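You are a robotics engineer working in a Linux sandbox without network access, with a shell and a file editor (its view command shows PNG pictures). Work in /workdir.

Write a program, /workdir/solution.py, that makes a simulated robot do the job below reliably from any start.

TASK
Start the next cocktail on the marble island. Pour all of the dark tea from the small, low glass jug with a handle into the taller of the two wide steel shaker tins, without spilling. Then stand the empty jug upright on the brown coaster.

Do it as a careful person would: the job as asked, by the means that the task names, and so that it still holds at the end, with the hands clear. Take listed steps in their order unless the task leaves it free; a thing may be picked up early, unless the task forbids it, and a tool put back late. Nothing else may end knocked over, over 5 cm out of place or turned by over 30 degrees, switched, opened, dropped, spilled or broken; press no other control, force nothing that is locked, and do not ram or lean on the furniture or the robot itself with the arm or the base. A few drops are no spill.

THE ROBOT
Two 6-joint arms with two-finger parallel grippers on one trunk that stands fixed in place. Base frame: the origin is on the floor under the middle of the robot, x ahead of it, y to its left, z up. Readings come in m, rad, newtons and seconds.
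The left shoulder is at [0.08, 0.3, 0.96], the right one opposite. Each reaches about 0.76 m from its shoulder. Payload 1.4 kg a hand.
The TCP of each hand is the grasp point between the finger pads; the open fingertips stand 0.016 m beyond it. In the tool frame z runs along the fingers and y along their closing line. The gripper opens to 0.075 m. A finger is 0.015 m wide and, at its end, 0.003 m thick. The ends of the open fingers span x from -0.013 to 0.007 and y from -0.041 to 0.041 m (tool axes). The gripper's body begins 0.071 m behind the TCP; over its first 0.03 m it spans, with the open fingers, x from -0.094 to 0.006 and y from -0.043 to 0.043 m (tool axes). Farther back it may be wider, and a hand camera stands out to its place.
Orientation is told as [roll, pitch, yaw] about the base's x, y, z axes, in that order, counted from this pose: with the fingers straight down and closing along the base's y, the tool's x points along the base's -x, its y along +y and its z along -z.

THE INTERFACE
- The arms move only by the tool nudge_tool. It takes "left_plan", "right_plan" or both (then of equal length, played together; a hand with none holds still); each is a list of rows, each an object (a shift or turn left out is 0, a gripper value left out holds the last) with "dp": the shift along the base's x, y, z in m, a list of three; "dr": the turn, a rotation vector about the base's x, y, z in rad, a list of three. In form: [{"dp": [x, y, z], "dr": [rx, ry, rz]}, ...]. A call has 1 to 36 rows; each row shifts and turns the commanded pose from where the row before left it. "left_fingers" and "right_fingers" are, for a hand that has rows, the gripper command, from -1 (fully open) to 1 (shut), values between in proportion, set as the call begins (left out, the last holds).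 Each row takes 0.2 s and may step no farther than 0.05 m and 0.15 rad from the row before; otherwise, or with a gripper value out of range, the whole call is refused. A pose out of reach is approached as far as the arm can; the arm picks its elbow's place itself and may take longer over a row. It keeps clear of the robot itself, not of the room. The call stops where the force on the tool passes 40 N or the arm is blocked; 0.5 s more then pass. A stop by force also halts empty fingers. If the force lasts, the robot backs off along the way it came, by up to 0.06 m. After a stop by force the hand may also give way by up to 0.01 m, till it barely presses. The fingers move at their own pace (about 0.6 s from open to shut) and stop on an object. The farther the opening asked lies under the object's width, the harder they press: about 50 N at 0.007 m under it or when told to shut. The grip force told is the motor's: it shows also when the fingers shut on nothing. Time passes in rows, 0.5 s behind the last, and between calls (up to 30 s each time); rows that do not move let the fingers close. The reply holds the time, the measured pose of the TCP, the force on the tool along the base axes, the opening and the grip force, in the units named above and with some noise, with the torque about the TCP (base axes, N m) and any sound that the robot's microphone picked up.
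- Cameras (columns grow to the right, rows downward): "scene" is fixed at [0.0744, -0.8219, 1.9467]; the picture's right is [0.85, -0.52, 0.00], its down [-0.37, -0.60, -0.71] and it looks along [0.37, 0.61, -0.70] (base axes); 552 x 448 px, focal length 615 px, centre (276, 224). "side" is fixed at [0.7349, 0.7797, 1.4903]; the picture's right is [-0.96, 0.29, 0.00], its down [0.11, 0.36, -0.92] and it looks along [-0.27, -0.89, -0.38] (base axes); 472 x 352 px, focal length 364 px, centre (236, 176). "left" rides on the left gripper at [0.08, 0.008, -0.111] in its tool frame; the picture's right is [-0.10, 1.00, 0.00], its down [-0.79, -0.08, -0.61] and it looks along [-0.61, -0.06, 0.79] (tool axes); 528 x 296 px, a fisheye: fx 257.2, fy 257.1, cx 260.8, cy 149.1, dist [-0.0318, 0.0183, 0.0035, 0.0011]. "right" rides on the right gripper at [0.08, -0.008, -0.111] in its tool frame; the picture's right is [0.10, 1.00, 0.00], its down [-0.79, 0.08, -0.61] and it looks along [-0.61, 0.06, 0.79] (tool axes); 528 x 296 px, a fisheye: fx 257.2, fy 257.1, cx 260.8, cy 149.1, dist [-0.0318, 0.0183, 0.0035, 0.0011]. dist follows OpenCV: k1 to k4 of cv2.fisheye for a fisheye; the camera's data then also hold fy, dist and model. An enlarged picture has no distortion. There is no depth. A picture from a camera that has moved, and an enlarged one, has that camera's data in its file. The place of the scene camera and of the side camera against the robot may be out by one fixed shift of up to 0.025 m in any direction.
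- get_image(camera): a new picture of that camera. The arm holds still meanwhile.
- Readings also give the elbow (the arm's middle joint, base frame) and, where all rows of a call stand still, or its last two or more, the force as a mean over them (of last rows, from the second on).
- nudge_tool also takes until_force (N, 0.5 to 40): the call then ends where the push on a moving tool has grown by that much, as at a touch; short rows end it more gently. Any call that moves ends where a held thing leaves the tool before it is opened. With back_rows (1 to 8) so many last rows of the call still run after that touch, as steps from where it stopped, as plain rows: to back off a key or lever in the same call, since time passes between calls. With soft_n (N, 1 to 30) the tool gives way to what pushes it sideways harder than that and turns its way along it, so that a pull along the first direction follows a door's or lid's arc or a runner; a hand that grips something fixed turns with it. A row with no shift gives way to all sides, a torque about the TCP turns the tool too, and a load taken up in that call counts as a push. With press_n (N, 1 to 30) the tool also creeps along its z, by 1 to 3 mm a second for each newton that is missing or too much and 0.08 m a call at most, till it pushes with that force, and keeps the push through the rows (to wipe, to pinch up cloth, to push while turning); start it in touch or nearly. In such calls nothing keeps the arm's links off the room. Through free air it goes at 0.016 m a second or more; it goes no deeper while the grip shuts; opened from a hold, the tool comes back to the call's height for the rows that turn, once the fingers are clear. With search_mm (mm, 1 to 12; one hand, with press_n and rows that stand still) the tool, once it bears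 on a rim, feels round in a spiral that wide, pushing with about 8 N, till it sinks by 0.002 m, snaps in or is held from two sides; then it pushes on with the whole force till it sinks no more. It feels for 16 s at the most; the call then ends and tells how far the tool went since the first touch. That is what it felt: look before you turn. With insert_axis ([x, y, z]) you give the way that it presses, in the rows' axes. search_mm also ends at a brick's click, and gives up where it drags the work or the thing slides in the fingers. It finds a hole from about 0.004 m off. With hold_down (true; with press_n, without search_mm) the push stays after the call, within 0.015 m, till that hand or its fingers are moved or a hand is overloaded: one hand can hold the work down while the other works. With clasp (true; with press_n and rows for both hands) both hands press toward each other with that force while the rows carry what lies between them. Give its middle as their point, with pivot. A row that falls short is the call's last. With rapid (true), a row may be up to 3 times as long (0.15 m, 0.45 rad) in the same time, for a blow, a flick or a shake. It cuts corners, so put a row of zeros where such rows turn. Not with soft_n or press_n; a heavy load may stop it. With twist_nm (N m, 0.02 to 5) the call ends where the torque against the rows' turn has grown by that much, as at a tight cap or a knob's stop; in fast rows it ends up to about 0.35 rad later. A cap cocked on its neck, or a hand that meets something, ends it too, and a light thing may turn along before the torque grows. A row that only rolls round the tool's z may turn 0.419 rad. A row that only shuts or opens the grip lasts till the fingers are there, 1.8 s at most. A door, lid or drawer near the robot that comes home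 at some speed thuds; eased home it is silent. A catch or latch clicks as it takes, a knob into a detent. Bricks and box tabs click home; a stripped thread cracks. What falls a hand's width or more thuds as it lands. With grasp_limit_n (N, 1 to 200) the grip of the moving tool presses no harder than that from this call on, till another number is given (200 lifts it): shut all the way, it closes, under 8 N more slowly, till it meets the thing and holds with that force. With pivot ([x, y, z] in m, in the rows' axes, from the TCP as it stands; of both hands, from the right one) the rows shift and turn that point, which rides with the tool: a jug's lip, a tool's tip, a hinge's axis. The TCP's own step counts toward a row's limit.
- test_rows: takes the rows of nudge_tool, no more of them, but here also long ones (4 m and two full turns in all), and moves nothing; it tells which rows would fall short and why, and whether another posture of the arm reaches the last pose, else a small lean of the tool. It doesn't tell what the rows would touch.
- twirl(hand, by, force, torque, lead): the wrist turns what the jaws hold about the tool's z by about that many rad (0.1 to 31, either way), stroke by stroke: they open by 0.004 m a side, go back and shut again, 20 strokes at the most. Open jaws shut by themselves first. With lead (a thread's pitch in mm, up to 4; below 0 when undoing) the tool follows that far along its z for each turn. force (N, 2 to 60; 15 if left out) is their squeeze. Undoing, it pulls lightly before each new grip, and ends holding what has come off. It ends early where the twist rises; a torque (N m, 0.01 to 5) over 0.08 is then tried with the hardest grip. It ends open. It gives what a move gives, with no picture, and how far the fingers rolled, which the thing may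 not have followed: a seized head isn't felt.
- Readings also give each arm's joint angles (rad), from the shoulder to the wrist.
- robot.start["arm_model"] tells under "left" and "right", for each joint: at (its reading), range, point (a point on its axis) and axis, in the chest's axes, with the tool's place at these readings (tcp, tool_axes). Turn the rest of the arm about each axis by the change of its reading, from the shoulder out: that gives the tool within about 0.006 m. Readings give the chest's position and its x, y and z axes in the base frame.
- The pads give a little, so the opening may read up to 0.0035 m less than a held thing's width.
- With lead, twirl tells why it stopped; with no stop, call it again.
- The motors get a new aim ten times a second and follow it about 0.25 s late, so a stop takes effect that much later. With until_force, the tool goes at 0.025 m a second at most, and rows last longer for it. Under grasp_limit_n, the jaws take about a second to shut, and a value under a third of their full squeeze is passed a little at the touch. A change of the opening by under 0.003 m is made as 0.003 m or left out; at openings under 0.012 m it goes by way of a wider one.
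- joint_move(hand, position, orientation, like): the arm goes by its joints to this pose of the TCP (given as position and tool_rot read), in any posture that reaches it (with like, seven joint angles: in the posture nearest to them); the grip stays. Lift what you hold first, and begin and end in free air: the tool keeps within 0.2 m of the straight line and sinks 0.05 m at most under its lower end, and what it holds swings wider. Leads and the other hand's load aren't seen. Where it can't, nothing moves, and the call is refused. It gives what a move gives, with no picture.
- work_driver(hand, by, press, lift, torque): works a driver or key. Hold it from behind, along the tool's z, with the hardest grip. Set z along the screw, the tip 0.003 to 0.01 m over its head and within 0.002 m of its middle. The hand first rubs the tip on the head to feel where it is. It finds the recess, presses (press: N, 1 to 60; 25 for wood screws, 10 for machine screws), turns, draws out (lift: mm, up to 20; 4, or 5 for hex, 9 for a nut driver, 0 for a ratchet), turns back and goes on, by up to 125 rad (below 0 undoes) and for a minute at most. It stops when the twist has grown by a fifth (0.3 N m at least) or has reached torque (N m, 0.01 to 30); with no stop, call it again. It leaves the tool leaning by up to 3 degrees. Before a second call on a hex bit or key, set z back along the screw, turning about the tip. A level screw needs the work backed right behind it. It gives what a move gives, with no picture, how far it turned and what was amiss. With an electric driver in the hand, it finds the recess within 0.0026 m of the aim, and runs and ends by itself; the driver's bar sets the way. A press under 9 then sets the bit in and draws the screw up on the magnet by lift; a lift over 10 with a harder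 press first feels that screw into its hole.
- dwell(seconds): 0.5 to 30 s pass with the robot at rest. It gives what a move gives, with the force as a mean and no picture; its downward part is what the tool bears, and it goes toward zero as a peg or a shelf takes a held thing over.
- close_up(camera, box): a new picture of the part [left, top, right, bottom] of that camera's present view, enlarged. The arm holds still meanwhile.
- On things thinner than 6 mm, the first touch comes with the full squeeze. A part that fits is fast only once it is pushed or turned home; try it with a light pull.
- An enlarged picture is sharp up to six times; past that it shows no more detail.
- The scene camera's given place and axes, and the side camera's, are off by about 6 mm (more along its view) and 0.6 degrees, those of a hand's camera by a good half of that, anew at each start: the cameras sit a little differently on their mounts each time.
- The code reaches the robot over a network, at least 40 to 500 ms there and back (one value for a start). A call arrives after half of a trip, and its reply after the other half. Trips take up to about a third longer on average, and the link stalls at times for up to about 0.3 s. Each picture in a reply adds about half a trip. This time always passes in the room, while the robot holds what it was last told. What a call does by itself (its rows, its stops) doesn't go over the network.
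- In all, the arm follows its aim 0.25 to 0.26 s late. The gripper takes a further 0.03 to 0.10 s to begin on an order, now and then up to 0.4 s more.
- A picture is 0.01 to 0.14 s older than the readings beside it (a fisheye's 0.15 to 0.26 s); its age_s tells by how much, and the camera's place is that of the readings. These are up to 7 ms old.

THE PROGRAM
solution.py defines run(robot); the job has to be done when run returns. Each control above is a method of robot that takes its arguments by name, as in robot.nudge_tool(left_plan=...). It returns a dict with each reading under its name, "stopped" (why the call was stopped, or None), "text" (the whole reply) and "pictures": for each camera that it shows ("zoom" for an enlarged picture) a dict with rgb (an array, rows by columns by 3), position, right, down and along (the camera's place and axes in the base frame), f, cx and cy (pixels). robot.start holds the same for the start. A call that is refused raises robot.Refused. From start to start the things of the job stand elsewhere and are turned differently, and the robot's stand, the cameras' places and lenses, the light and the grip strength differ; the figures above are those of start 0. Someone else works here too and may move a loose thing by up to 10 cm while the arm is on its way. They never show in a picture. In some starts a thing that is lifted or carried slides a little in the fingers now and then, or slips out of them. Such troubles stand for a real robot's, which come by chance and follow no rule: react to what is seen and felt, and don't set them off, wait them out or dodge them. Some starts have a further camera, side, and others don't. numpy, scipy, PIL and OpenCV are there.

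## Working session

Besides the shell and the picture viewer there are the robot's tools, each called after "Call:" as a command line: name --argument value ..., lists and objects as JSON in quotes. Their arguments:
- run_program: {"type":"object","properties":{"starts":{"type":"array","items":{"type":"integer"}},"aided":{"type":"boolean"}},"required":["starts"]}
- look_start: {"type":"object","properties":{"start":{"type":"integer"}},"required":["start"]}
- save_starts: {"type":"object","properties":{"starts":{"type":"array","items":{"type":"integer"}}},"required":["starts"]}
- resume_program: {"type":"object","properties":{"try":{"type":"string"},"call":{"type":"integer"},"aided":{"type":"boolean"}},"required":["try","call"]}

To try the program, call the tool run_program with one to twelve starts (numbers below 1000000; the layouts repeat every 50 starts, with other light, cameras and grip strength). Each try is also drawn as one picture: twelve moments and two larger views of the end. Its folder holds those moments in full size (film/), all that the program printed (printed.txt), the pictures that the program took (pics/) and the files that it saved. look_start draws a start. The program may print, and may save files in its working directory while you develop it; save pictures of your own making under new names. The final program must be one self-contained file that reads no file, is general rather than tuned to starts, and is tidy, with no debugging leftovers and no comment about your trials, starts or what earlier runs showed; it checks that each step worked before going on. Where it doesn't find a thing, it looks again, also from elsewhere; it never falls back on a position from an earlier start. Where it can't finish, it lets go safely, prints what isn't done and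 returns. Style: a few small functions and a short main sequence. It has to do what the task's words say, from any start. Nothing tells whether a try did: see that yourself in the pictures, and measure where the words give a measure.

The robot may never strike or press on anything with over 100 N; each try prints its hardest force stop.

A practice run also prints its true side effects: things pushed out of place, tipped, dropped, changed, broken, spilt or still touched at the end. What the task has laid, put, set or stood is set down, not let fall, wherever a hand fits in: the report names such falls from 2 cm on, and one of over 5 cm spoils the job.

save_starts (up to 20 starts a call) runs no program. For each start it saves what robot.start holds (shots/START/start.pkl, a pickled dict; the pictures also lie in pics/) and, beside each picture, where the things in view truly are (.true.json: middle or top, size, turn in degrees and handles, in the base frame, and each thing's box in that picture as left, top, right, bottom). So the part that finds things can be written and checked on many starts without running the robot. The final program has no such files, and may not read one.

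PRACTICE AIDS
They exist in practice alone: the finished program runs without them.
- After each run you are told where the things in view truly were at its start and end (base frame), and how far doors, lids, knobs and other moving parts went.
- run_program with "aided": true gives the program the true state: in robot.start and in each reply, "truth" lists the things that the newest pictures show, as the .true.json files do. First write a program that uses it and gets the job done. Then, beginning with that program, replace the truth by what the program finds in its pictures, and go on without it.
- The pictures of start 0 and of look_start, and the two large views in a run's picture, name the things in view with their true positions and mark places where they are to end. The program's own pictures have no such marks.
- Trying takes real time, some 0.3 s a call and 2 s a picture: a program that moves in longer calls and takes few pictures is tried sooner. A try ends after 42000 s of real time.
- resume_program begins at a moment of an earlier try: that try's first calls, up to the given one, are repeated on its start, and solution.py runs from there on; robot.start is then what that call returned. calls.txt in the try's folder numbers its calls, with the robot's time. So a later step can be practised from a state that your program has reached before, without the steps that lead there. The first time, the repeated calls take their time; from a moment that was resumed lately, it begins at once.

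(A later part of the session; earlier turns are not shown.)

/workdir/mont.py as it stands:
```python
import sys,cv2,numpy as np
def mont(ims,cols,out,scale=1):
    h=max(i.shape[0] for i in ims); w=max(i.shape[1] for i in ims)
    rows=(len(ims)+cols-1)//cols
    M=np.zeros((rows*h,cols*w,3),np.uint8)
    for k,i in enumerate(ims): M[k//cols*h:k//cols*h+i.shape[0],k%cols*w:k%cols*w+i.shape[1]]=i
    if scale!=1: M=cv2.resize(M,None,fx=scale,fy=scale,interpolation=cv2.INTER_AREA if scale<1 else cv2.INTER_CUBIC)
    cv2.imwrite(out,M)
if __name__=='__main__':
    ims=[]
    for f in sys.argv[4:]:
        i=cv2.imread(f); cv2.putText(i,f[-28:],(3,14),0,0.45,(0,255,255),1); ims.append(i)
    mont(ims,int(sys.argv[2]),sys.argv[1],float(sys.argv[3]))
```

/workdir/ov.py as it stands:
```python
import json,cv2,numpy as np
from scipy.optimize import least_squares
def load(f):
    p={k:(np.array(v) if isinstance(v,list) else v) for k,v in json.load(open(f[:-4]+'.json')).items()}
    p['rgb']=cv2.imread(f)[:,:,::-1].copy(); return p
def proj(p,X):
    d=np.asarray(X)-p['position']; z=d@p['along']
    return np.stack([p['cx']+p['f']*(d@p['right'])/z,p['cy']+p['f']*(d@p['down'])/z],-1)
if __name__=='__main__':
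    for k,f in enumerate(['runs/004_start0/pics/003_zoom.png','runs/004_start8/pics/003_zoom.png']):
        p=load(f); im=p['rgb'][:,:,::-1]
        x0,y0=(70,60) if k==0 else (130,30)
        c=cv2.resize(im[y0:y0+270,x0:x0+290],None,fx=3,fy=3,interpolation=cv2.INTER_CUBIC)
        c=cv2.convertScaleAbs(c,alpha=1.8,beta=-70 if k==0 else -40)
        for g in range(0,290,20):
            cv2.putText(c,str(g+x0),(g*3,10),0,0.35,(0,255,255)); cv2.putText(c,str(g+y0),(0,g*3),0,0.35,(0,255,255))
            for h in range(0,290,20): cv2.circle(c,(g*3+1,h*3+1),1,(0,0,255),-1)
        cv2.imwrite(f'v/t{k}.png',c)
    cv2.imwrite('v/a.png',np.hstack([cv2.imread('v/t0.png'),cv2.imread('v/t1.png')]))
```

```bash
cd /workdir && for d in runs/013_*; do echo == $d; cat $d/text.txt | cut -c1-170 | head -70; done | head -330
```

```text
== runs/013_start1
  0     0 pour
  0     0 survey right
  4     5   #0 scene tall tin s20 q0.33  -guess [-13, -10, 23] -true [5, -6, 23] 
  6     5   #1 scene jug s20 q0.21  -guess [-9, -12, 17] -true [12, 1, 17] yaw0 tilt1
  8     5   #2 scene coaster s20 q0.31  -guess [-5, -9, 11] -true [12, 0, 11] 
 12    14   #3 right jug s25 q0.18  -guess [-14, 1, 18] -true [6, 13, 18] yaw1 tilt4
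 13    14   #4 right coaster s25 q0.26  -guess [-14, -5, 22] -true [2, 5, 22] 
 13    14 take right H
 16    19   #5 right jug s13 q0.19  -guess [8, 2, 12] -true [7, 9, 13] yaw0 tilt3
 19    24   #6 right jug s8 q0.19  -guess [-3, 1, -1] -true [3, 11, 14] yaw1 tilt4
 25    34   #7 grip q0.18 [-3, 1, -1] rot [2.0, 1.0, 0.0] gap 0.006 true tilt 5 z 0.935 tea 0.24
 25    34   lifted 32 gap 0.006
 29    43   #8 right tall tin s13 q0.35  -guess [8, 0, 4] -true [7, 2, 13] 
 31    44   #9 grip q0.17 [-4, 0, 0] rot [1.0, 2.0, -0.0] gap 0.006 true tilt 2 z 1.12 tea 0.20
 34    51   #10 right tall tin s8 q0.24  -guess [-2, -4, -2] -true [5, -2, 11] 
 36    53   #11 grip q0.18 [-3, 0, 0] rot [1.0, 3.0, 0.0] gap 0.006 true tilt 16 z 1.104 tea 0.24
 38    62   poured True [2, 0, 18]
 39    62    jug-tin [21, 34, 80] planned [12, 32, 65] tilt 90
 40    66   poured True [4, -3, 10]
 41    66    jug-tin [9, 11, 85] planned [-4, 11, 76] tilt 120
 47    80   #12 grip q0.16 [-4, 0, -1] rot [1.0, 3.0, -0.0] gap 0.0056 true tilt 4 z 1.119 tea -0.03
 47    80 land
 51    90   #13 right coaster s13 q0.27  -guess [-6, 15, 10] -true [2, 11, 21] 
 53    91   #14 grip q0.15 [-5, 1, 2] rot [0.0, 5.0, -0.0] gap 0.0056 true tilt 2 z 0.971 tea 0.06
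 53    91 put right [529, 197, 942] 47
 59   101   down [-11, -7, -1, 0]
 61   106   put off by [1, 4, -7]
 63   107   #15 right jug s13 q0.18  -guess [5, 4, 8] -true [6, 18, 22] yaw1 tilt4
 64   107   #16 right coaster s13 q0.19  -guess [0, 2, 0] -true [1, 13, 21] 
== runs/013_start13
  0     0 pour
  0     0 survey right
  4     5   #0 scene tall tin s20 q0.35  -guess [-3, -6, 7] -true [21, 14, 7] 
  6     5   #1 scene jug s20 q0.13  -guess [-3, -6, 8] -true [25, 13, 8] yaw-0 tilt0
  8     5   #2 scene coaster s20 q0.30  -guess [0, -2, 3] -true [27, 23, 3] 
 12    14   #3 right jug s25 q0.23  -guess [-37, -10, -13] -true [-8, 9, -13] yaw3 tilt5
 13    14   #4 right coaster s25 q0.25  -guess [-40, -10, 3] -true [-12, 16, 3] 
 18    24   #5 left jug s25 q0.24  -guess [-10, -31, -2] -true [-11, -15, -2] yaw-4 tilt4
 18    24   measure left coaster out of view
 18    24 take left H
 18    24 PRINT Trouble while pouring the tea into the tall tin: the left arm has no clear way.
 18    24 let_go
 19    28 pour
 19    28 survey right
 21    28   #6 scene tall tin s20 q0.35  -guess [-3, -6, 8] -true [21, 14, 8] 
 23    28   #7 scene jug s20 q0.13  -guess [-5, -9, 11] -true [24, 10, 12] yaw-1 tilt0
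 25    28   #8 scene coaster s20 q0.30  -guess [0, -4, 4] -true [27, 21, 4] 
 29    37   #9 right jug s25 q0.21  -guess [-4, 25, -10] -true [-12, 8, -10] yaw2 tilt4
 30    37   #10 right coaster s25 q0.24  -guess [-5, 22, 5] -true [-14, 11, 5] 
 35    47   #11 left jug s25 q0.24  -guess [-4, -30, -2] -true [-11, -17, -2] yaw-4 tilt5
 36    47   #12 left coaster s25 q0.24  -guess [26, -19, -2] -true [11, -9, -2] 
 36    47 take left H
 36    47 PRINT Trouble while pouring the tea into the tall tin: the left arm has no clear way.
 36    47 let_go
 37    52 pour
 37    52 survey right
 39    52   #13 scene tall tin s20 q0.35  -guess [-3, -5, 7] -true [21, 15, 7] 
 41    52   #14 scene jug s20 q0.13  -guess [-2, -5, 6] -true [26, 14, 7] yaw-0 tilt0
 43    52   #15 scene coaster s20 q0.30  -guess [0, -4, 4] -true [27, 21, 4] 
 47    60   #16 right jug s25 q0.21  -guess [-3, 27, -12] -true [-10, 9, -12] yaw3 tilt4
 48    60   #17 right coaster s25 q0.25  -guess [-5, 26, 4] -true [-13, 14, 4] 
 53    70   #18 left jug s25 q0.25  -guess [-4, -35, -7] -true [-7, -19, -6] yaw-5 tilt3
 53    70   measure left coaster out of view
 53    70 take left H
 53    70 PRINT Trouble while pouring the tea into the tall tin: the left arm has no clear way.
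 53    70 let_go
 54    75 pour
 54    75 survey right
 56    75   #19 scene tall tin s20 q0.35  -guess [-3, -5, 7] -true [21, 15, 7] 
 58    75   #20 scene jug s20 q0.12  -guess [0, -7, 7] -true [26, 14, 7] yaw-0 tilt0
 60    75   #21 scene coaster s20 q0.29  -guess [-1, -5, 5] -true [26, 20, 5] 
 64    83   #22 right jug s25 q0.22  -guess [-8, 31, -12] -true [-11, 9, -12] yaw2 tilt3
 65    83   #23 right coaster s25 q0.24  -guess [-9, 31, 3] -true [-12, 15, 3] 
 70    93   #24 left jug s25 q0.25  -guess [-1, -34, -6] -true [-6, -19, -6] yaw-5 tilt3
 70    93   measure left coaster out of view
 70    93 take left H
 70    93 PRINT Trouble while pouring the tea into the tall tin: the left arm has no clear way.
 70    93 let_go
 71    97 pour
 71    97 survey right
 73    97   #25 scene tall tin s20 q0.35  -guess [-3, -6, 7] -true [21, 14, 7] 
 75    97   #26 scene jug s20 q0.13  -guess [-4, -8, 10] -true [24, 11, 10] yaw-1 tilt0
 77    97   #27 scene coaster s20 q0.29  -guess [0, -4, 4] -true [27, 21, 4] 
 81   105   #28 right jug s25 q0.21  -guess [-8, 30, -12] -true [-10, 9, -12] yaw1 tilt3
 82   105   #29 right coaster s25 q0.25  -guess [-10, 28, 4] -true [-13, 13, 4] 
 87   115   #30 left jug s25 q0.24  -guess [-6, -31, -2] -true [-11, -16, -2] yaw-4 tilt4
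 87   115   measure left coaster out of view
 87   115 take left H
 87   115 PRINT Trouble while pouring the tea into the tall tin: the left arm has no clear way.
 87   115 let_go
 88   120 pour
 88   120 survey right
 90   120   #31 scene tall tin s20 q0.35  -guess [-3, -6, 8] -true [21, 14, 8] 
 92   120   #32 scene jug s20 q0.12  -guess [-3, -5, 7] -true [25, 13, 8] yaw-0 tilt0
 94   120   #33 scene coaster s20 q0.31  -guess [0, -2, 2] -true [27, 23, 2] 
 98   128   #34 right jug s25 q0.21  -guess [-4, 25, -11] -true [-11, 8, -11] yaw2 tilt4
 99   128   #35 right coaster s25 q0.24  -guess [-5, 22, 5] -true [-13, 12, 5] 
104   138   #36 left jug s25 q0.25  -guess [-5, -31, -2] -true [-11, -17, -2] yaw-4 tilt5
105   138   #37 left coaster s25 q0.23  -guess [24, -20, 0] -true [10, -9, 0] 
105   138 take left H
== runs/013_start2
  0     0 pour
  0     0 survey right
  4     5   #0 scene tall tin s20 q0.36  -guess [1, -1, -1] -true [4, 6, -1] 
  6     5   #1 scene jug s20 q0.22  -guess [-1, -1, -3] -true [5, 4, -2] yaw-1 tilt0
  8     5   #2 scene coaster s20 q0.37  -guess [4, -4, -6] -true [11, 2, -6] 
 12    14   #3 right jug s25 q0.22  -guess [2, 9, 4] -true [5, 15, 4] yaw-4 tilt3
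 13    14   #4 right coaster s25 q0.26  -guess [2, 11, 12] -true [10, 15, 12] 
 18    24   #5 left jug s25 q0.17  -guess [-4, -24, 40] -true [0, -8, 40] yaw1 tilt1
 19    24   #6 left coaster s25 q0.27  -guess [0, -25, 25] -true [6, -14, 25] 
 19    24 take left W
 22    29   #7 left jug s13 q0.21  -guess [7, -18, 25] -true [-8, -15, 26] yaw0 tilt5
 22    29 PRINT Trouble while pouring the tea into the tall tin: the jug stands badly for this grip.
 22    29 let_go
 25    39 pour
 25    39 survey right
 27    39   #8 scene tall tin s20 q0.35  -guess [1, 0, -1] -true [4, 7, -1] 
 29    39   #9 scene jug s20 q0.22  -guess [-1, 0, -2] -true [4, 5, -1] yaw-1 tilt0
 31    39   #10 scene coaster s20 q0.37  -guess [4, -4, -6] -true [11, 2, -6] 
 35    47   #11 right jug s25 q0.21  -guess [14, 28, -17] -true [5, 15, 5] yaw-4 tilt4
 36    47   #12 right coaster s25 q0.26  -guess [5, 21, -5] -true [1, 7, 18] 
 41    57   #13 left jug s25 q0.17  -guess [-4, -23, 41] -true [-1, -7, 41] yaw1 tilt1
 42    57   #14 left coaster s25 q0.25  -guess [9, -14, 26] -true [4, -13, 26] 
 42    57 take left W
 45    63   #15 left jug s13 q0.21  -guess [9, -19, 25] -true [-6, -15, 25] yaw0 tilt5
 45    63 PRINT Trouble while pouring the tea into the tall tin: the jug stands badly for this grip.
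 45    63 let_go
 48    73 pour
 48    73 survey right
 50    73   #16 scene tall tin s20 q0.35  -guess [1, 0, 0] -true [4, 7, 0] 
 52    73   #17 scene jug s20 q0.22  -guess [-1, -1, -2] -true [5, 4, -2] yaw-1 tilt0
 54    73   #18 scene coaster s20 q0.37  -guess [4, -4, -6] -true [11, 2, -6] 
 58    81   #19 right jug s25 q0.20  -guess [13, 27, -17] -true [5, 14, 5] yaw-4 tilt4
 59    81   #20 right coaster s25 q0.26  -guess [12, 28, -9] -true [8, 14, 13] 
 64    91   #21 left jug s25 q0.16  -guess [-3, -23, 40] -true [0, -8, 40] yaw0 tilt2
 65    91   #22 left coaster s25 q0.25  -guess [3, -24, 24] -true [7, -14, 24] 
 65    91 take left W
 68    96   #23 left jug s13 q0.21  -guess [7, -18, 25] -true [-6, -15, 25] yaw0 tilt6
 68    96 PRINT Trouble while pouring the tea into the tall tin: the jug stands badly for this grip.
 68    96 let_go
 71   106 pour
 71   106 survey right
 73   106   #24 scene tall tin s20 q0.34  -guess [-3, 4, 3] -true [0, 11, 3] 
 75   106   #25 scene jug s20 q0.22  -guess [-1, 0, -2] -true [5, 5, -2] yaw-1 tilt0
 77   106   #26 scene coaster s20 q0.36  -guess [4, -4, -6] -true [11, 2, -6] 
 81   114   #27 right jug s25 q0.21  -guess [12, 27, -16] -true [4, 14, 5] yaw-4 tilt4
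 82   114   #28 right coaster s25 q0.27  -guess [12, 28, -8] -true [8, 15, 13] 
 87   124   #29 left jug s25 q0.16  -guess [-2, -23, 39] -true [1, -8, 39] yaw0 tilt1
 88   124   #30 left coaster s25 q0.25  -guess [0, -23, 25] -true [5, -12, 25] 
 88   124 take left W
 91   130   #31 left jug s13 q0.21  -guess [6, -18, 25] -true [-8, -15, 26] yaw0 tilt5
 91   130 PRINT Trouble while pouring the tea into the tall tin: the jug stands badly for this grip.
 91   130 let_go
 94   140 pour
 94   140 survey right
 96   140   #32 scene tall tin s20 q0.35  -guess [1, 0, 0] -true [4, 7, 0] 
 98   140   #33 scene jug s20 q0.23  -guess [-1, 0, -2] -true [4, 5, -1] yaw-1 tilt0
100   140   #34 scene coaster s20 q0.36  -guess [3, -3, -4] -true [10, 3, -4] 
104   148   #35 right jug s25 q0.21  -guess [14, 27, -18] -true [5, 14, 5] yaw-4 tilt4
105   148   #36 right coaster s25 q0.25  -guess [12, 27, -9] -true [8, 13, 13] 
110   158   #37 left jug s25 q0.16  -guess [-2, -23, 39] -true [1, -8, 40] yaw1 tilt1
111   158   #38 left coaster s25 q0.26  -guess [2, -22, 25] -true [6, -13, 25] 
111   158 take left W
114   163   #39 left jug s13 q0.22  -guess [7, -18, 25] -true [-7, -15, 25] yaw0 tilt5
114   163 PRINT Trouble while pouring the tea into the tall tin: the jug stands badly for this grip.
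114   163 let_go
117   174 pour
117   174 survey right
119   174   #40 scene tall tin s20 q0.35  -guess [1, -1, -1] -true [4, 6, -1] 
121   174   #41 scene jug s20 q0.22  -guess [0, -1, -3] -true [5, 4, -3] yaw-1 tilt0
123   174   #42 scene coaster s20 q0.36  -guess [4, -3, -5] -true [11, 3, -5] 
== runs/013_start3
  0     0 pour
  0     0 survey right
  4     6   #0 scene tall tin s20 q0.35  -guess [3, 1, 4] -true [0, 3, 4] 
  6     6   #1 scene jug s20 q0.27  -guess [3, -1, 2] -true [-2, 5, 3] yaw1 tilt0
  8     6   #2 scene coaster s20 q0.24  -guess [-5, 5, -4] -true [-11, 4, -4] 
 12    16   #3 right jug s25 q0.15  -guess [21, 5, 40] -true [17, 11, 40] yaw-2 tilt4
 13    16   #4 right coaster s25 q0.21  -guess [31, 3, 51] -true [23, 5, 51] 
 13    16 take right H
 16    22   #5 right jug s13 q0.15  -guess [9, 14, 34] -true [8, 12, 34] yaw-2 tilt3
 19    28   #6 right jug s8 q0.18  -guess [-4, 5, -1] -true [4, 16, 30] yaw-2 tilt5
 26    40   #7 grip q0.17 [-4, 0, 1] rot [0.0, 8.0, 0.0] gap 0.006 true tilt 5 z 0.934 tea 0.14
 26    40   lifted 26 gap 0.006
 27    44   STOP None ["right hand out of reach, approached as far as the arm can: row 11 (row 11: the arm can't take that pose from this posture; short by 0.006 m and 0.
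 30    50   #8 right tall tin s13 q0.28  -guess [1, -7, 1] -true [6, 6, 26] 
 32    52   #9 grip q0.16 [-4, 0, 0] rot [-0.0, 7.0, 0.0] gap 0.006 true tilt 9 z 1.116 tea 0.41
 35    58   #10 right tall tin s8 q0.25  -guess [-2, -1, -2] -true [4, 5, 24] 
 37    60   #11 grip q0.16 [-4, 0, -1] rot [-0.0, 6.0, -0.0] gap 0.006 true tilt 16 z 1.092 tea 0.20
 39    71   poured True [6, 0, 15]
 40    71    jug-tin [26, 40, 71] planned [4, 34, 65] tilt 84
 41    75   poured True [5, 1, 13]
 42    75    jug-tin [24, 22, 83] planned [-6, 10, 76] tilt 113
 48    90   #12 grip q0.15 [-4, 0, 0] rot [1.0, 7.0, 0.0] gap 0.0057 true tilt 7 z 1.115 tea 0.00
 48    90 land
 52   101   #13 right coaster s13 q0.23  -guess [-17, 23, 20] -true [-1, 21, 44] 
 54   103   #14 grip q0.14 [-6, 0, -1] rot [0.0, 5.0, -0.0] gap 0.0057 true tilt 2 z 0.964 tea 0.01
 54   103 put right [542, 263, 965] 49
 56   108   STOP None ['right hand out of reach, approached as far as the arm can: row 6 (row 6: the arm is stretched; short by 0.004 m and 0.0 rad)']
 57   110   STOP None ['right hand out of reach, approached as far as the arm can: row 5 (row 5: the arm is stretched; short by 0.004 m and 0.0 rad)']
 58   111   STOP None ['right hand out of reach, approached as far as the arm can: row 4 (row 4: the arm is stretched; short by 0.007 m and 0.017 rad)']
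 63   119   down [8, -33, -14, -2, 0]
 65   124   put off by [-1, 1, -11]
 67   126   #15 right jug s13 q0.15  -guess [8, 4, 13] -true [0, 26, 45] yaw-2 tilt3
 68   126   #16 right coaster s13 q0.19  -guess [-3, 1, 3] -true [-4, 22, 46] 
== runs/013_start30
  0     0 pour
  0     0 survey right
  4     6   #0 scene tall tin s20 q0.38  -guess [-2, -2, 2] -true [-22, -18, 2] 
  6     6   #1 scene jug s20 q0.23  -guess [-2, -3, 1] -true [-25, -17, 1] yaw-0 tilt1
  8     6   #2 scene coaster s20 q0.28  -guess [3, 7, -5] -true [-21, -15, -5] 
 12    18   #3 right jug s25 q0.19  -guess [12, 21, 5] -true [-12, 5, 5] yaw3 tilt2
 13    18   #4 right coaster s25 q0.24  -guess [-3, 7, 8] -true [-27, -14, 8] 
 18    30   #5 left jug s25 q0.17  -guess [16, -3, 7] -true [2, 1, 7] yaw-64 tilt3
 18    30   measure left coaster out of view
 18    30 take left W
 21    36   #6 left jug s13 q0.18  -guess [4, -5, 5] -true [2, 1, 5] yaw3 tilt3
 24    43   #7 left jug s8 q0.19  -guess [-6, -3, 1] -true [-4, -4, 8] yaw0 tilt3
 30    56   lifted 34 gap 0.0078
 30    56 put left [538, 94, 921] 60
 31    61   STOP None ["left hand out of reach, approached as far as the arm can: row 20 (row 20: the arm can't take that pose from this posture; short by 0.002 m and 0.0
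 32    63   STOP None ["left hand out of reach, approached as far as the arm can: row 4 (row 4: the arm can't take that pose from this posture; short by 0.005 m and 0.017
 33    64   STOP None ["left hand out of reach, approached as far as the arm can: row 3 (row 3: the arm can't take that pose from this posture; short by 0.007 m and 0.017
 34    66   STOP None ["left hand out of reach, approached as far as the arm can: row 3 (row 3: the arm can't take that pose from this posture; short by 0.005 m and 0.017
 38    73   down [-30, -3, 0, 0]
 40    77   STOP None ["left hand out of reach, approached as far as the arm can: row 5 (row 5: the arm can't take that pose from this posture; short by 0.004 m and 0.0 r
 40    77   put off by [-7, 1, -5]
 40    77 survey right
 43    81   #8 scene tall tin s20 q0.38  -guess [-2, -3, 3] -true [-22, -19, 3] 
 45    81   #9 scene jug s20 q0.23  -guess [-2, -3, 0] -true [-19, -14, 0] yaw0 tilt1
 47    81   #10 scene coaster s20 q0.28  -guess [-2, -5, 5] -true [-26, -27, 5] 
 51    93   #11 right jug s25 q0.21  -guess [-5, 11, -5] -true [-6, 10, 2] yaw2 tilt1
 52    93   #12 right coaster s25 q0.26  -guess [-9, 12, -4] -true [-15, 2, 3] 
 52    93 take right H
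 55   100   #13 right jug s13 q0.20  -guess [8, -2, 6] -true [2, 8, 6] yaw2 tilt2
 58   106   #14 right jug s8 q0.16  -guess [-2, -1, 3] -true [0, 6, 7] yaw1 tilt2
 64   117   #15 grip q0.17 [1, -1, 0] rot [1.0, 2.0, 0.0] gap 0.0059 true tilt 6 z 0.927 tea 0.25
 64   117   lifted 25 gap 0.0059
 68   128   #16 right tall tin s13 q0.33  -guess [4, -5, -2] -true [2, -3, 3] 
 70   130   #17 grip q0.13 [2, 0, 1] rot [0.0, 1.0, 0.0] gap 0.0059 true tilt 2 z 1.128 tea 0.15
 73   137   #18 right tall tin s8 q0.28  -guess [-1, 0, 2] -true [1, -2, 4] 
 75   140   #19 grip q0.16 [2, 0, 1] rot [-0.0, 2.0, -0.0] gap 0.0059 true tilt 21 z 1.091 tea 0.27
 78   152   poured True [0, 0, 27]
 79   152    jug-tin [-3, 28, 94] planned [-2, 34, 65] tilt 89
 80   157   poured True [4, 0, 17]
 81   157    jug-tin [-5, 4, 96] planned [-7, 9, 76] tilt 119
 87   176   #20 grip q0.13 [2, 0, 0] rot [0.0, 1.0, 0.0] gap 0.0056 true tilt 2 z 1.127 tea -0.01
 87   176 land
 91   185   #21 right coaster s13 q0.26  -guess [5, 5, 5] -true [-2, -2, 9] 
 93   188   #22 grip q0.17 [1, 0, 1] rot [0.0, 2.0, 0.0] gap 0.0056 true tilt 0 z 0.976 tea 0.04
 93   188 put right [522, 240, 930] 49
 99   200   down [-13, -4, -1, 0]
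101   205   put off by [7, 6, -3]
103   206   #23 right jug s13 q0.17  -guess [1, 5, 3] -true [4, 6, 10] yaw2 tilt2
104   206   #24 right coaster s13 q0.19  -guess [1, 1, 0] -true [-2, -1, 9] 
== runs/013_start38
  0     0 pour
  0     0 survey right
  4     5   #0 scene tall tin s20 q0.34  -guess [-1, 0, 1] -true [-16, 13, 1] 
  6     5   #1 scene jug s20 q0.19  -guess [-4, -6, 3] -true [-19, 12, 3] yaw-0 tilt0
  8     5   #2 scene coaster s20 q0.28  -guess [1, 3, 0] -true [-12, 16, 0] 
 12    14   #3 right jug s25 q0.18  -guess [17, -3, 26] -true [-1, 11, 27] yaw-2 tilt2
 13    14   #4 right coaster s25 q0.24  -guess [16, -6, 33] -true [4, 10, 33] 
 18    25   #5 left jug s25 q0.21  -guess [-5, 11, -43] -true [-21, 15, -42] yaw-0 tilt3
 19    25   #6 left coaster s25 q0.22  -guess [-8, 20, -35] -true [-14, 16, -35] 
 19    25 take left W
 20    30   STOP None ["left hand out of reach, approached as far as the arm can: row 13 (row 13: the arm can't take that pose from this posture; short by 0.003 m and 0.0
 22    31   #7 left jug s13 q0.06 REJECT -guess [-15, 39, 7] -true [-16, 38, 7] yaw171 tilt1
 24    31   #8 scene jug s20 q0.19  -guess [-3, -4, 1] -true [-18, 13, 2] yaw-1 tilt1
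 27    37   #9 left jug s13 q0.21  -guess [12, 22, -14] -true [11, 22, -14] yaw-1 tilt7
 28    41   STOP None ["left hand out of reach, approached as far as the arm can: row 11 (row 11: the arm can't take that pose from this posture; short by 0.01 m and 0.0 
 29    43   STOP None ["left hand out of reach, approached as far as the arm can: row 5 (row 5: the arm can't take that pose from this posture; short by 0.008 m and 0.017
 30    44   STOP None ['left hand out of reach, approached as far as the arm can: row 3 (row 3: the arm is stretched; short by 0.008 m and 0.017 rad)']
 32    45   #10 left jug s8 q0.05 REJECT -guess [5, 1, -5] -true [19, 22, -15] yaw-12 tilt5
 34    45   #11 scene jug s20 q0.13  -guess [9, 11, -18] -true [-5, 28, -19] yaw1 tilt0
 34    45 PRINT Trouble while pouring the tea into the tall tin: the jug is no longer in front of the fingers.
 34    45 let_go
 36    52   STOP None ["left hand out of reach, approached as far as the arm can: row 2 (row 2: the arm can't take that pose from this posture; short by 0.008 m and 0.0 r
 37    56 pour
 37    56 survey right
 39    56   #12 scene tall tin s20 q0.34  -guess [-1, 0, 1] -true [-16, 13, 1] 
 41    56   #13 scene jug s20 q0.19  -guess [-2, -2, -1] -true [-17, 16, -1] yaw-1 tilt1
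 43    56   #14 scene coaster s20 q0.28  -guess [0, -1, 4] -true [-13, 12, 4] 
 47    65   #15 right jug s25 q0.18  -guess [-14, -9, 36] -true [-1, 12, 26] yaw-2 tilt2
 48    65   #16 right coaster s25 q0.24  -guess [-11, -5, 39] -true [9, 16, 29] 
 53    75   #17 left jug s25 q0.18  -guess [-6, 10, -41] -true [-21, 15, -41] yaw-17 tilt1
 54    75   #18 left coaster s25 q0.23  -guess [-13, 11, -35] -true [-13, 15, -35] 
 54    75 take left W
 57    80   #19 left jug s13 q0.21  -guess [8, 21, -26] -true [8, 21, -26] yaw0 tilt4
 58    86   STOP stopped in row 14 (left hand): the arm was blocked; the commanded pose is now the measured one []
 60    89   STOP None ['left hand out of reach, approached as far as the arm can: row 2 (row 2: the arm is stretched; short by 0.003 m and 0.0 rad)']
 62    90   #20 left jug s8 q0.18  -guess [-1, 5, 6] -true [8, 24, -16] yaw71 tilt4
 63    92   STOP None ['left hand out of reach, approached as far as the arm can: row 2 (row 2: the arm is stretched; short by 0.003 m and 0.052 rad)']
 64    93   STOP None ["left hand out of reach, approached as far as the arm can: row 2 (row 2: the arm can't take that pose from this posture; short by 0.003 m and 0.052
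 65    94   STOP None ["left hand out of reach, approached as far as the arm can: row 2 (row 2: the arm can't take that pose from this posture; short by 0.003 m and 0.052
 67    97 PRINT Trouble while pouring the tea into the tall tin: the jug slipped out of the fingers.
 67    97 let_go
 69   100   STOP None ["left hand out of reach, approached as far as the arm can: row 2 (row 2: the arm can't take that pose from this posture; short by 0.006 m and 0.0 r
 70   104 pour
 70   104 survey right
 72   104   #21 scene tall tin s20 q0.34  -guess [-2, -1, 2] -true [-17, 12, 2] 
 74   104   #22 scene jug s20 q0.20  -guess [-2, -3, 0] -true [-17, 15, 0] yaw-1 tilt1
 76   104   #23 scene coaster s20 q0.28  -guess [1, 1, 1] -true [-12, 14, 1] 
 80   113   #24 right jug s25 q0.18  -guess [-9, -10, 42] -true [0, 12, 26] yaw-2 tilt2
 81   113   #25 right coaster s25 q0.24  -guess [-5, -7, 46] -true [9, 16, 29] 
 86   123   #26 left jug s25 q0.17  -guess [-6, 10, -41] -true [-21, 15, -41] yaw-18 tilt1
 87   123   #27 left coaster s25 q0.23  -guess [-12, 11, -36] -true [-13, 15, -36] 
 87   123 take left W
 90   129   #28 left jug s13 q0.21  -guess [7, 21, -25] -true [6, 21, -24] yaw-1 tilt4
 92   136   STOP stopped in row 3 (left hand): the arm was blocked; the commanded pose is now the measured one []
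 95   138   #29 left jug s8 q0.18  -guess [15, -8, 10] -true [22, 11, -11] yaw101 tilt5
 95   138 PRINT Trouble while pouring the tea into the tall tin: the jug is no longer in front of the fingers.
 95   138 let_go
 97   142   STOP None ['left hand out of reach, approached as far as the arm can: row 3 (row 3: the arm is stretched; short by 0.011 m and 0.0 rad)']
 98   147   STOP stopped in row 19 (left hand): the arm was blocked; the commanded pose is now the measured one []
 98   147 pour
 98   147 survey right
100   147   #30 scene tall tin s20 q0.34  -guess [-2, 0, 1] -true [-17, 13, 1] 
102   147   #31 scene jug s20 q0.20  -guess [-2, -4, 0] -true [-18, 15, 0] yaw-1 tilt1
104   147   #32 scene coaster s20 q0.29  -guess [3, 6, -4] -true [-10, 19, -4] 
108   156   #33 right jug s25 q0.18  -guess [-6, -7, 48] -true [0, 12, 26] yaw-2 tilt3
109   156   #34 right coaster s25 q0.24  -guess [-4, -5, 53] -true [7, 14, 30] 
114   167   #35 left jug s25 q0.21  -guess [-6, 10, -42] -true [-21, 16, -42] yaw-0 tilt3
115   167   #36 left coaster s25 q0.22  -guess [-11, 14, -36] -true [-13, 16, -36] 
115   167 take left W
116   172   STOP None ["left hand out of reach, approached as far as the arm can: row 13 (row 13: the arm can't take that pose from this posture; short by 0.007 m and 0.0
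== runs/013_start5
  0     0 pour
  0     0 survey right
```

```bash
cd /workdir && cat kin.py | head -60; head -c 2500 runs/013_start38/calls.txt; echo; ls runs/013_start38/pics | head; cat dv.py show.py
```

```text
import numpy as np
from scipy.spatial.transform import Rotation as Rot
UP=np.array([0,0,1.]); DOWN_POSE=np.diag([-1.,1,-1])
SH={'left':np.array([0.06,0.3,0.96]),'right':np.array([0.06,-0.3,0.96])}
def unit(a): return np.array([np.cos(a),np.sin(a),0.])
def turn(axis,a): return Rot.from_rotvec(np.asarray(axis,float)*a).as_matrix()
def toolR(heading,tilt,flip=False):
    R=turn(UP,heading)@turn([0,1,0],-tilt)@DOWN_POSE
    return R@np.diag([-1.,-1,1]) if flip else R
def ik(hand,p,R):
    w5=p-0.044*R[:,0]-0.167*R[:,2]-SH[hand]
    q1=np.arctan2(w5[1],w5[0]); L=turn(UP,-q1)@R
    z=L[:,2]; a=np.arctan2(z[0],z[2])%(2*np.pi); q5=np.arcsin(z[1])
    r=np.hypot(w5[0],w5[1])-0.02-0.0737*np.sin(a); h=w5[2]-0.0737*np.cos(a)
    D=np.hypot(r,h); l1,l2=0.264,0.2522
    bend=np.arccos(np.clip((D*D-l1*l1-l2*l2)/(2*l1*l2),-1,1))
    q2=np.arctan2(r,h)-np.arctan2(l2*np.sin(bend),l1+l2*np.cos(bend))
    q3=bend+0.24; q4=a-q2-q3
    x0=np.array([np.cos(a),0,-np.sin(a)]); y0=np.cross(z,x0)
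    q6=np.arctan2(L[:,0]@y0,L[:,0]@x0)
    return np.array([q1,q2,q3,q4,q5,q6]),l1+l2-D
def slack(hand,p,R):
    q,s=ik(hand,p,R)
    return min(s,0.1*(1.536-abs(q[3])),0.1*(1.536-abs(q[4])),0.1*(2.059-abs(q[5])),0.1*(3.05-q[2]))
if __name__=='__main__':
    import pickle,json,glob
    s=pickle.load(open('shots/0/start.pkl','rb'))
    for h in SH:
        R=Rot.from_euler('xyz',s[h+'_tool_rot']).as_matrix()@DOWN_POSE
        print(ik(h,np.array(s[h+'_position']),R),s[h+'_joint angles'])
    for z in (0.97,1.05,1.15,1.21):
      for flip in (0,1):
        print('z',z,'flip',flip)
        for tilt in (30,40,50,60,70):
            o=[]
            for dh in (0,15,30,45,60,75):
                ok=[d for d in np.arange(0.3,0.8,0.005) if slack('right',SH['right']+[d,0,z-0.96],toolR(np.radians(dh),np.radians(tilt),flip))>0.005]
                o.append(f'{max(ok):.3f}' if ok else '  -  ')
            print('  tilt',tilt,o)
1 2.6 s nudge_tool
2 5.2 s nudge_tool
3 5.3 s get_image
4 5.6 s close_up
5 6.2 s get_image
6 6.4 s close_up
7 7.9 s get_image
8 8.1 s close_up
9 10.2 s nudge_tool
10 13.1 s nudge_tool
11 14.2 s dwell
12 14.3 s close_up
13 15.9 s close_up
14 19.2 s nudge_tool
15 21.2 s nudge_tool
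16 24.0 s nudge_tool
17 25.1 s dwell
18 25.2 s close_up
19 26.8 s close_up
20 30.3 s nudge_tool
21 31.4 s dwell
22 31.5 s close_up
23 32.9 s get_image
24 33.1 s close_up
25 35.9 s nudge_tool
26 37.0 s dwell
27 37.1 s close_up
28 41.4 s nudge_tool
29 43.0 s nudge_tool
30 44.2 s nudge_tool
31 45.4 s dwell
32 45.5 s close_up
33 47.0 s get_image
34 47.3 s close_up
35 50.3 s nudge_tool
36 51.5 s nudge_tool
37 55.9 s nudge_tool
38 56.1 s get_image
39 56.3 s close_up
40 57.0 s get_image
41 57.1 s close_up
42 58.6 s get_image
43 58.8 s close_up
44 60.7 s nudge_tool
45 63.6 s nudge_tool
46 64.8 s dwell
47 64.9 s close_up
48 66.3 s close_up
49 69.5 s nudge_tool
50 71.1 s nudge_tool
51 73.9 s nudge_tool
52 75.0 s dwell
53 75.1 s close_up
54 76.5 s close_up
55 79.4 s nudge_tool
56 80.5 s dwell
57 80.7 s close_up
58 86.0 s nudge_tool
59 87.7 s nudge_tool
60 88.7 s nudge_tool
61 89.8 s dwell
62 89.9 s close_up
63 92.1 s nudge_tool
64 93.1 s nudge_tool
65 94.1 s nudge_tool
66 96.0 s nudge_tool
67 97.1 s dwell
68 98.9 s nudge_tool
69 99.9 s nudge_tool
70 104.3 s nudge_tool
71 104.4 s get_image
72 104.6 s close_up
73 105.3 s get_image
74 105.5 s close_up
75 106.8 s get_image
76 107.0 s close_up
77 108.9 s nudge_tool
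78 111.7 s nudge_tool
79 112.8 s dwell
80 112.9 s close_up
81 114.3 s close_up
82 117.6 s nudge_tool
83 119.2 s nudge_tool
84 122.0 s nudge_tool
85 123.1 s dwell
86 123.3 s close_up
87 125.0 s close_up
88 127.9 s nudge_tool
89 129.0 s dwell
90 129.1 s close_up
91 133.8 s nudge_tool
92 135.6 s nudge_tool
93 137.3 s nudge_tool
94 138.4 s dwell
95 138.6 s close_up
96 141.3 s nudge_tool
97 142.5 s nudge_tool
98 147.4 s nudge_tool
99 147.6 s get_image
100 147.8 s close_up
101 148.5 s get_image
102 148.9 s close_up
103 150.4 s get_image
104 150.6 s close_up
105 152.5 s nudge_tool
106 155.3 s nudge_tool
107 156.4 s dwell
108 156.5 s close_up
109 158.2 s close_up
110 161.4 s nudge_tool
111 163.1 s nudge_tool
112 165.9 s nudge_tool
113 167.0 s dwell
114 167.1 s close_up
115 168.6 s close_up
116 172.3 s nudge_tool
117 173.5 s dwell
118 173.6 s close_up
119 176.4 s nudge_tool
120 177.4 s nudge_tool
121 181.6 s nudge_tool
122 181.7 s get_image
123 181.9 s close_up
124 182.5 s get_image
125 182.8 s 
000_left.json
000_left.png
000_right.json
000_right.png
000_scene.json
000_scene.png
000_side.json
000_side.png
004_scene.json
004_scene.png
import glob,json,pickle,time,sys
for _f in sorted(glob.glob('src/[a-c]_*.py')): exec(open(_f).read())
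from ov import load
from mont import mont
np.set_printoptions(precision=3,suppress=True,linewidth=200)
def draw(im,p,outlines,pose,col=(0,255,0),k=1):
    L=lines_of(outlines,p,pose,0.002); u,v=project(p,apply(pose,L[L[:,6]==1][::2,:3]))
    for a,b in zip(u,v):
        if abs(a)<1e4 and abs(b)<1e4: cv2.circle(im,(int(((a+.5)*k-.5)*16),int(((b+.5)*k-.5)*16)),14,col,-1,cv2.LINE_AA,4)
def bgr(p,k=1): return cv2.resize(p['rgb'][:,:,::-1],None,fx=k,fy=k,interpolation=cv2.INTER_CUBIC)
def true_poses(T):
    P=lambda n:np.array([*T[n]['centre'][:2],0.915]); j=T['small glass jug']; y=np.radians(j['yaw'])
    return {'jug':upright(np.array(j['centre'])-0.0333*UP+0.01*level(y),y),'tin':upright(P('large shaker tin')),'co':upright(P('coaster'))}
def logs(pattern):
    for f in sorted(glob.glob(f'runs/{pattern}/log.pkl')):
        for e in pickle.load(open(f,'rb')): e['run']=f.split('/')[1]; yield e
def tile(p,outlines,pose,text,size=320):
    k=size/p['rgb'].shape[1]; im=bgr(p,k)
    if pose is not None: draw(im,p,outlines,pose,k=k)
    if p['down'][2]>0: im=im[::-1,::-1].copy()
    cv2.putText(im,text,(3,14),0,0.42,(0,255,255),1); return im
def entries(run):
    L=pickle.load(open(f'runs/{run}/log.pkl','rb'))
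    for e in L: e['z']['rgb']=cv2.imdecode(e['z']['jpg'],1); e['z']['edges']=None
    return L
OUTL={'jug':[glass_outline,handle_outline],'held':[glass_outline,handle_outline],'tall tin':[tin_outline],'coaster':[coaster_outline]}
exec(open('dv.py').read())
T=[]
for a in sys.argv[1:]:
    run,ids=a.split(':'); L=entries(run)
    for i in ids.split(','):
        e=L[int(i)]; T.append(tile(e['z'],OUTL[e['kind']],e['fit'],f"{run[4:]} #{i} {e['camera']} q{e['q']:.2f}",340))
mont(T,min(4,len(T)),'v/m.png')
```

View /workdir/runs/013_start38/film.png

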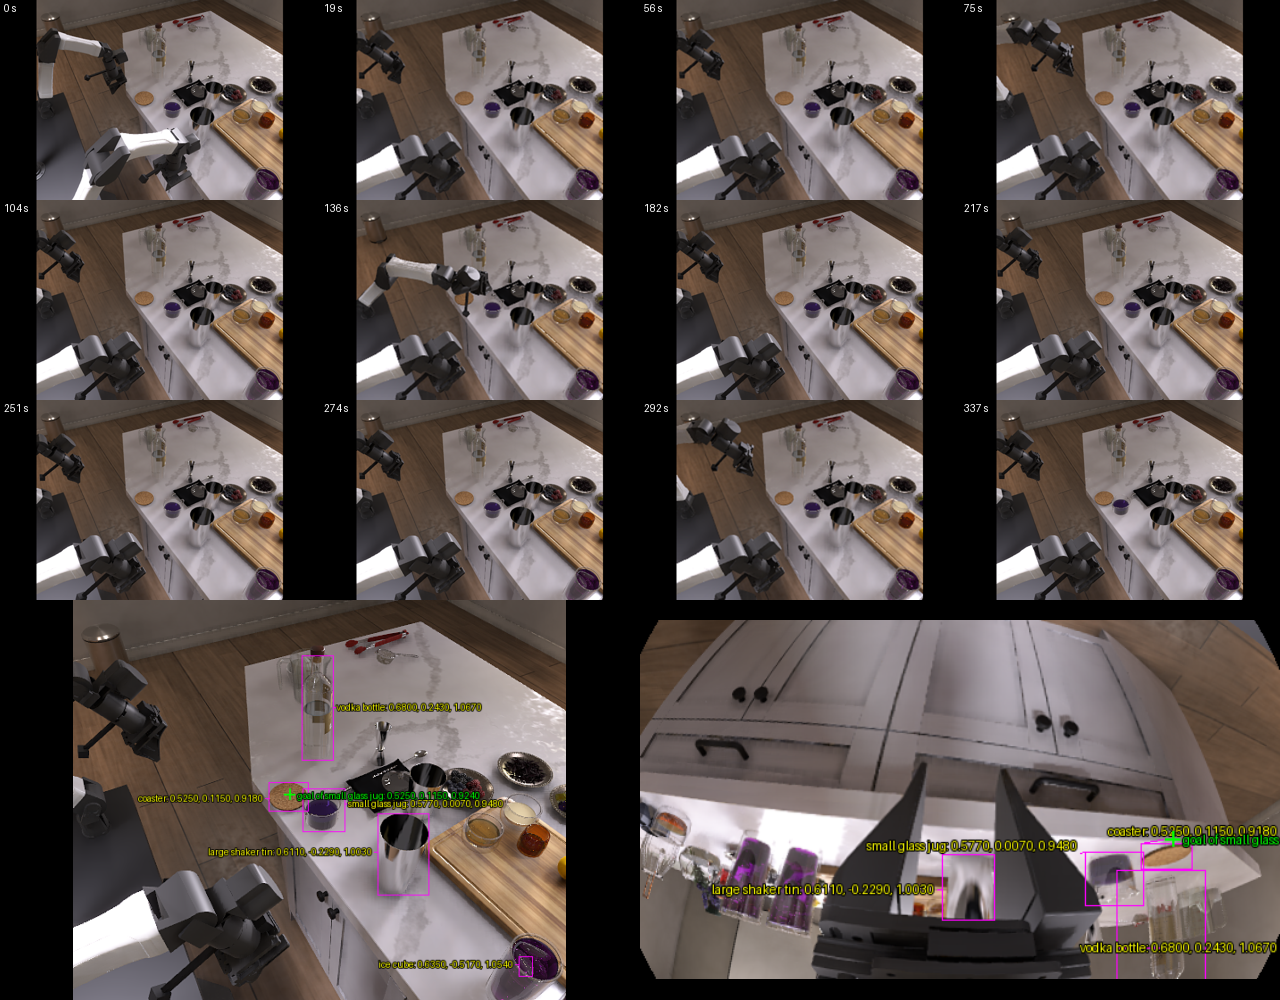

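```bash
cd /workdir && python -c "
import pickle
s=pickle.load(open('shots/0/start.pkl','rb'))
for j in s['arm_model']['left']['joints'] if isinstance(s['arm_model']['left'],dict) and 'joints' in s['arm_model']['left'] else [s['arm_model']['left']]: print(j)
"
cp solution.py /tmp/sol_dev_013.py
cat > solution.py <<'E'
def run(robot):
    s=robot.start
    print(s['text'][:1500])
    print(s['left_joint angles'],s['left_position'],s['left_tool_rot'],s['left_wrist_force'])
    robot.get_image(camera='side'); robot.get_image(camera='scene')
E
```

```text
{'at': [0.00524, 0.46618, 0.0, 1.62682, 1.04126, 1.56451, -0.00401], 'range': [[-2.58309, 3.01942], [-1.53589, 2.05949], [0.0, 0.0], [0.03491, 3.05433], [-1.53589, 1.53589], [0.03491, 3.10669], [-2.05949, 2.05949]], 'point': [[0.06, 0.3, -0.0409], [0.08, 0.2999, 0.0], [0.08, 0.2999, 0.0], [0.1987, 0.2993, 0.2358], [0.4409, 0.298, 0.1656], [0.481, 0.2978, 0.0919], [0.4417, 0.2978, 0.0563]], 'axis': [[0.0, 0.0, -1.0], [0.0052, 1.0, 0.0], [0.0, 0.0, 0.0], [0.0052, 1.0, 0.0], [0.0052, 1.0, 0.0], [1.0, -0.0052, 0.0073], [-0.0072, 0.0064, 1.0]], 'slides': [False, False, False, False, False, False, False], 'tcp': [0.3987, 0.2974, -0.075], 'tool_axes': [[-0.9999, 0.0091, -0.0073], [0.0092, 0.9999, -0.0063], [0.0072, -0.0064, -1.0]]}
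```

Call:
resume_program --try "013_start38" --call 58 --aided true

```text
start 38: the program ran to its end; ended at 86 s after 2 calls; force stops 0; side effects: tea jug is still touched; picture: runs/014_start38/film.png
truly, at the start (base frame, m): small glass jug middle [0.617, -0.036, 0.948], turned -171.0 degrees; large shaker tin middle [0.611, -0.229, 1.003], turned -22.0 degrees; coaster middle [0.525, 0.115, 0.918], turned -105.0 degrees; vodka bottle middle [0.68, 0.243, 1.067], turned 82.0 degrees; tall cocktail glass middle [0.65, -0.523, 0.994], turned 90.0 degrees; ice cube middle [0.635, -0.517, 1.054], turned 71.0 degrees; ice cube middle [0.665, -0.514, 1.055], turned -56.0 degrees; tall cocktail glass middle [0.646, -0.622, 0.994], turned 90.0 degrees; island barware drawer middle [0.748, -0.075, 0.763], slid to 0.0 (shut 0.0, open 0.4); wooden cork stopper middle [0.68, 0.243, 1.219], turned 82.0 degrees; long bar spoon middle [0.807, 0.073, 0.921], turned -175.0 degrees; measuring jug middle [0.78, 0.51, 0.987], turned 150.0 degrees
truly, at the end (base frame, m): small glass jug middle [0.617, -0.036, 0.948], turned -171.0 degrees; large shaker tin middle [0.611, -0.229, 1.003], turned -22.0 degrees; coaster middle [0.525, 0.115, 0.918], turned -105.0 degrees; black napkin middle [0.778, 0.026, 0.917], its own corners [[0.871, -0.04, 0.916], [0.872, -0.034, 0.917], [0.864, -0.036, 0.918], [0.864, -0.034, 0.919]], 26% lying open; long bar spoon middle [0.807, 0.073, 0.921], turned -175.0 degrees; small shaker tin middle [0.796, -0.087, 0.977], turned 90.0 degrees; wide glass lid middle [0.809, 0.016, 0.935], turned 90.0 degrees; vodka bottle middle [0.68, 0.243, 1.067], turned 82.0 degrees; steel jigger middle [0.814, 0.122, 0.976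], turned 90.0 degrees; island barware drawer middle [0.748, -0.075, 0.763], slid to 0.0 (shut 0.0, open 0.4); blueberry middle [0.902, -0.078, 0.932], turned 165.0 degrees; blueberry middle [0.903, -0.091, 0.929], turned -41.0 degrees; wooden cork stopper middle [0.68, 0.243, 1.219], turned 82.0 degrees; blueberry middle [0.918, -0.055, 0.929], turned 53.0 degrees; sugar syrup cup middle [0.841, -0.244, 0.965], turned 90.0 degrees; blueberry middle [0.913, -0.101, 0.927], turned 85.0 degrees
truly, parts that move: island barware drawer slides from 0 (shut) to 400 (open) mm: 0 at the start, 0 to 0 on the way, 0 at the end
time_s: 86.0
left_position: [0.5945, 0.0154, 0.9664]
left_tool_rot: [0.082, -1.019, 0.337]
left_wrist_force: [2.0, -1.4, -1.5]
left_wrist_torque: [0.01, 0.1, 0.01]
left_finger_gap: 0.0335
left_finger_force: 0.1
left_joint angles: [0.667, 1.185, 0.0, 0.258, 1.059, 2.435, 0.747]
left_elbow: [0.268, 0.1359, 1.059]
right_position: [0.2523, -0.2963, 1.0207]
right_tool_rot: [0.0, -0.443, 0.007]
right_wrist_force: [0.1, 0.6, -0.6]
right_wrist_torque: [-0.05, 0.01, -0.05]
right_finger_gap: 0.034
right_finger_force: 0.1
right_joint angles: [0.021, -0.531, 0.0, 2.065, 1.166, 1.576, 0.012]
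right_elbow: [-0.0541, -0.302, 1.1882]
left joints allow a turn about the tool's z of: [0.0, -1.222]
chest position: [-0.0, -0.0, 0.96]
chest axes: [[1.0, 0.0, 0.0], [0.0, 1.0, 0.0], [0.0, 0.0, 1.0]]
stops so far: 1
stopped in row 14 (left hand): the arm was blocked; the commanded pose is now the measured one
[0.667, 1.185, 0.0, 0.258, 1.059, 2.435, 0.747] [0.5945, 0.0154, 0.9664] [0.082, -1.019, 0.337] [2.0, -1.4, -1.5]
```

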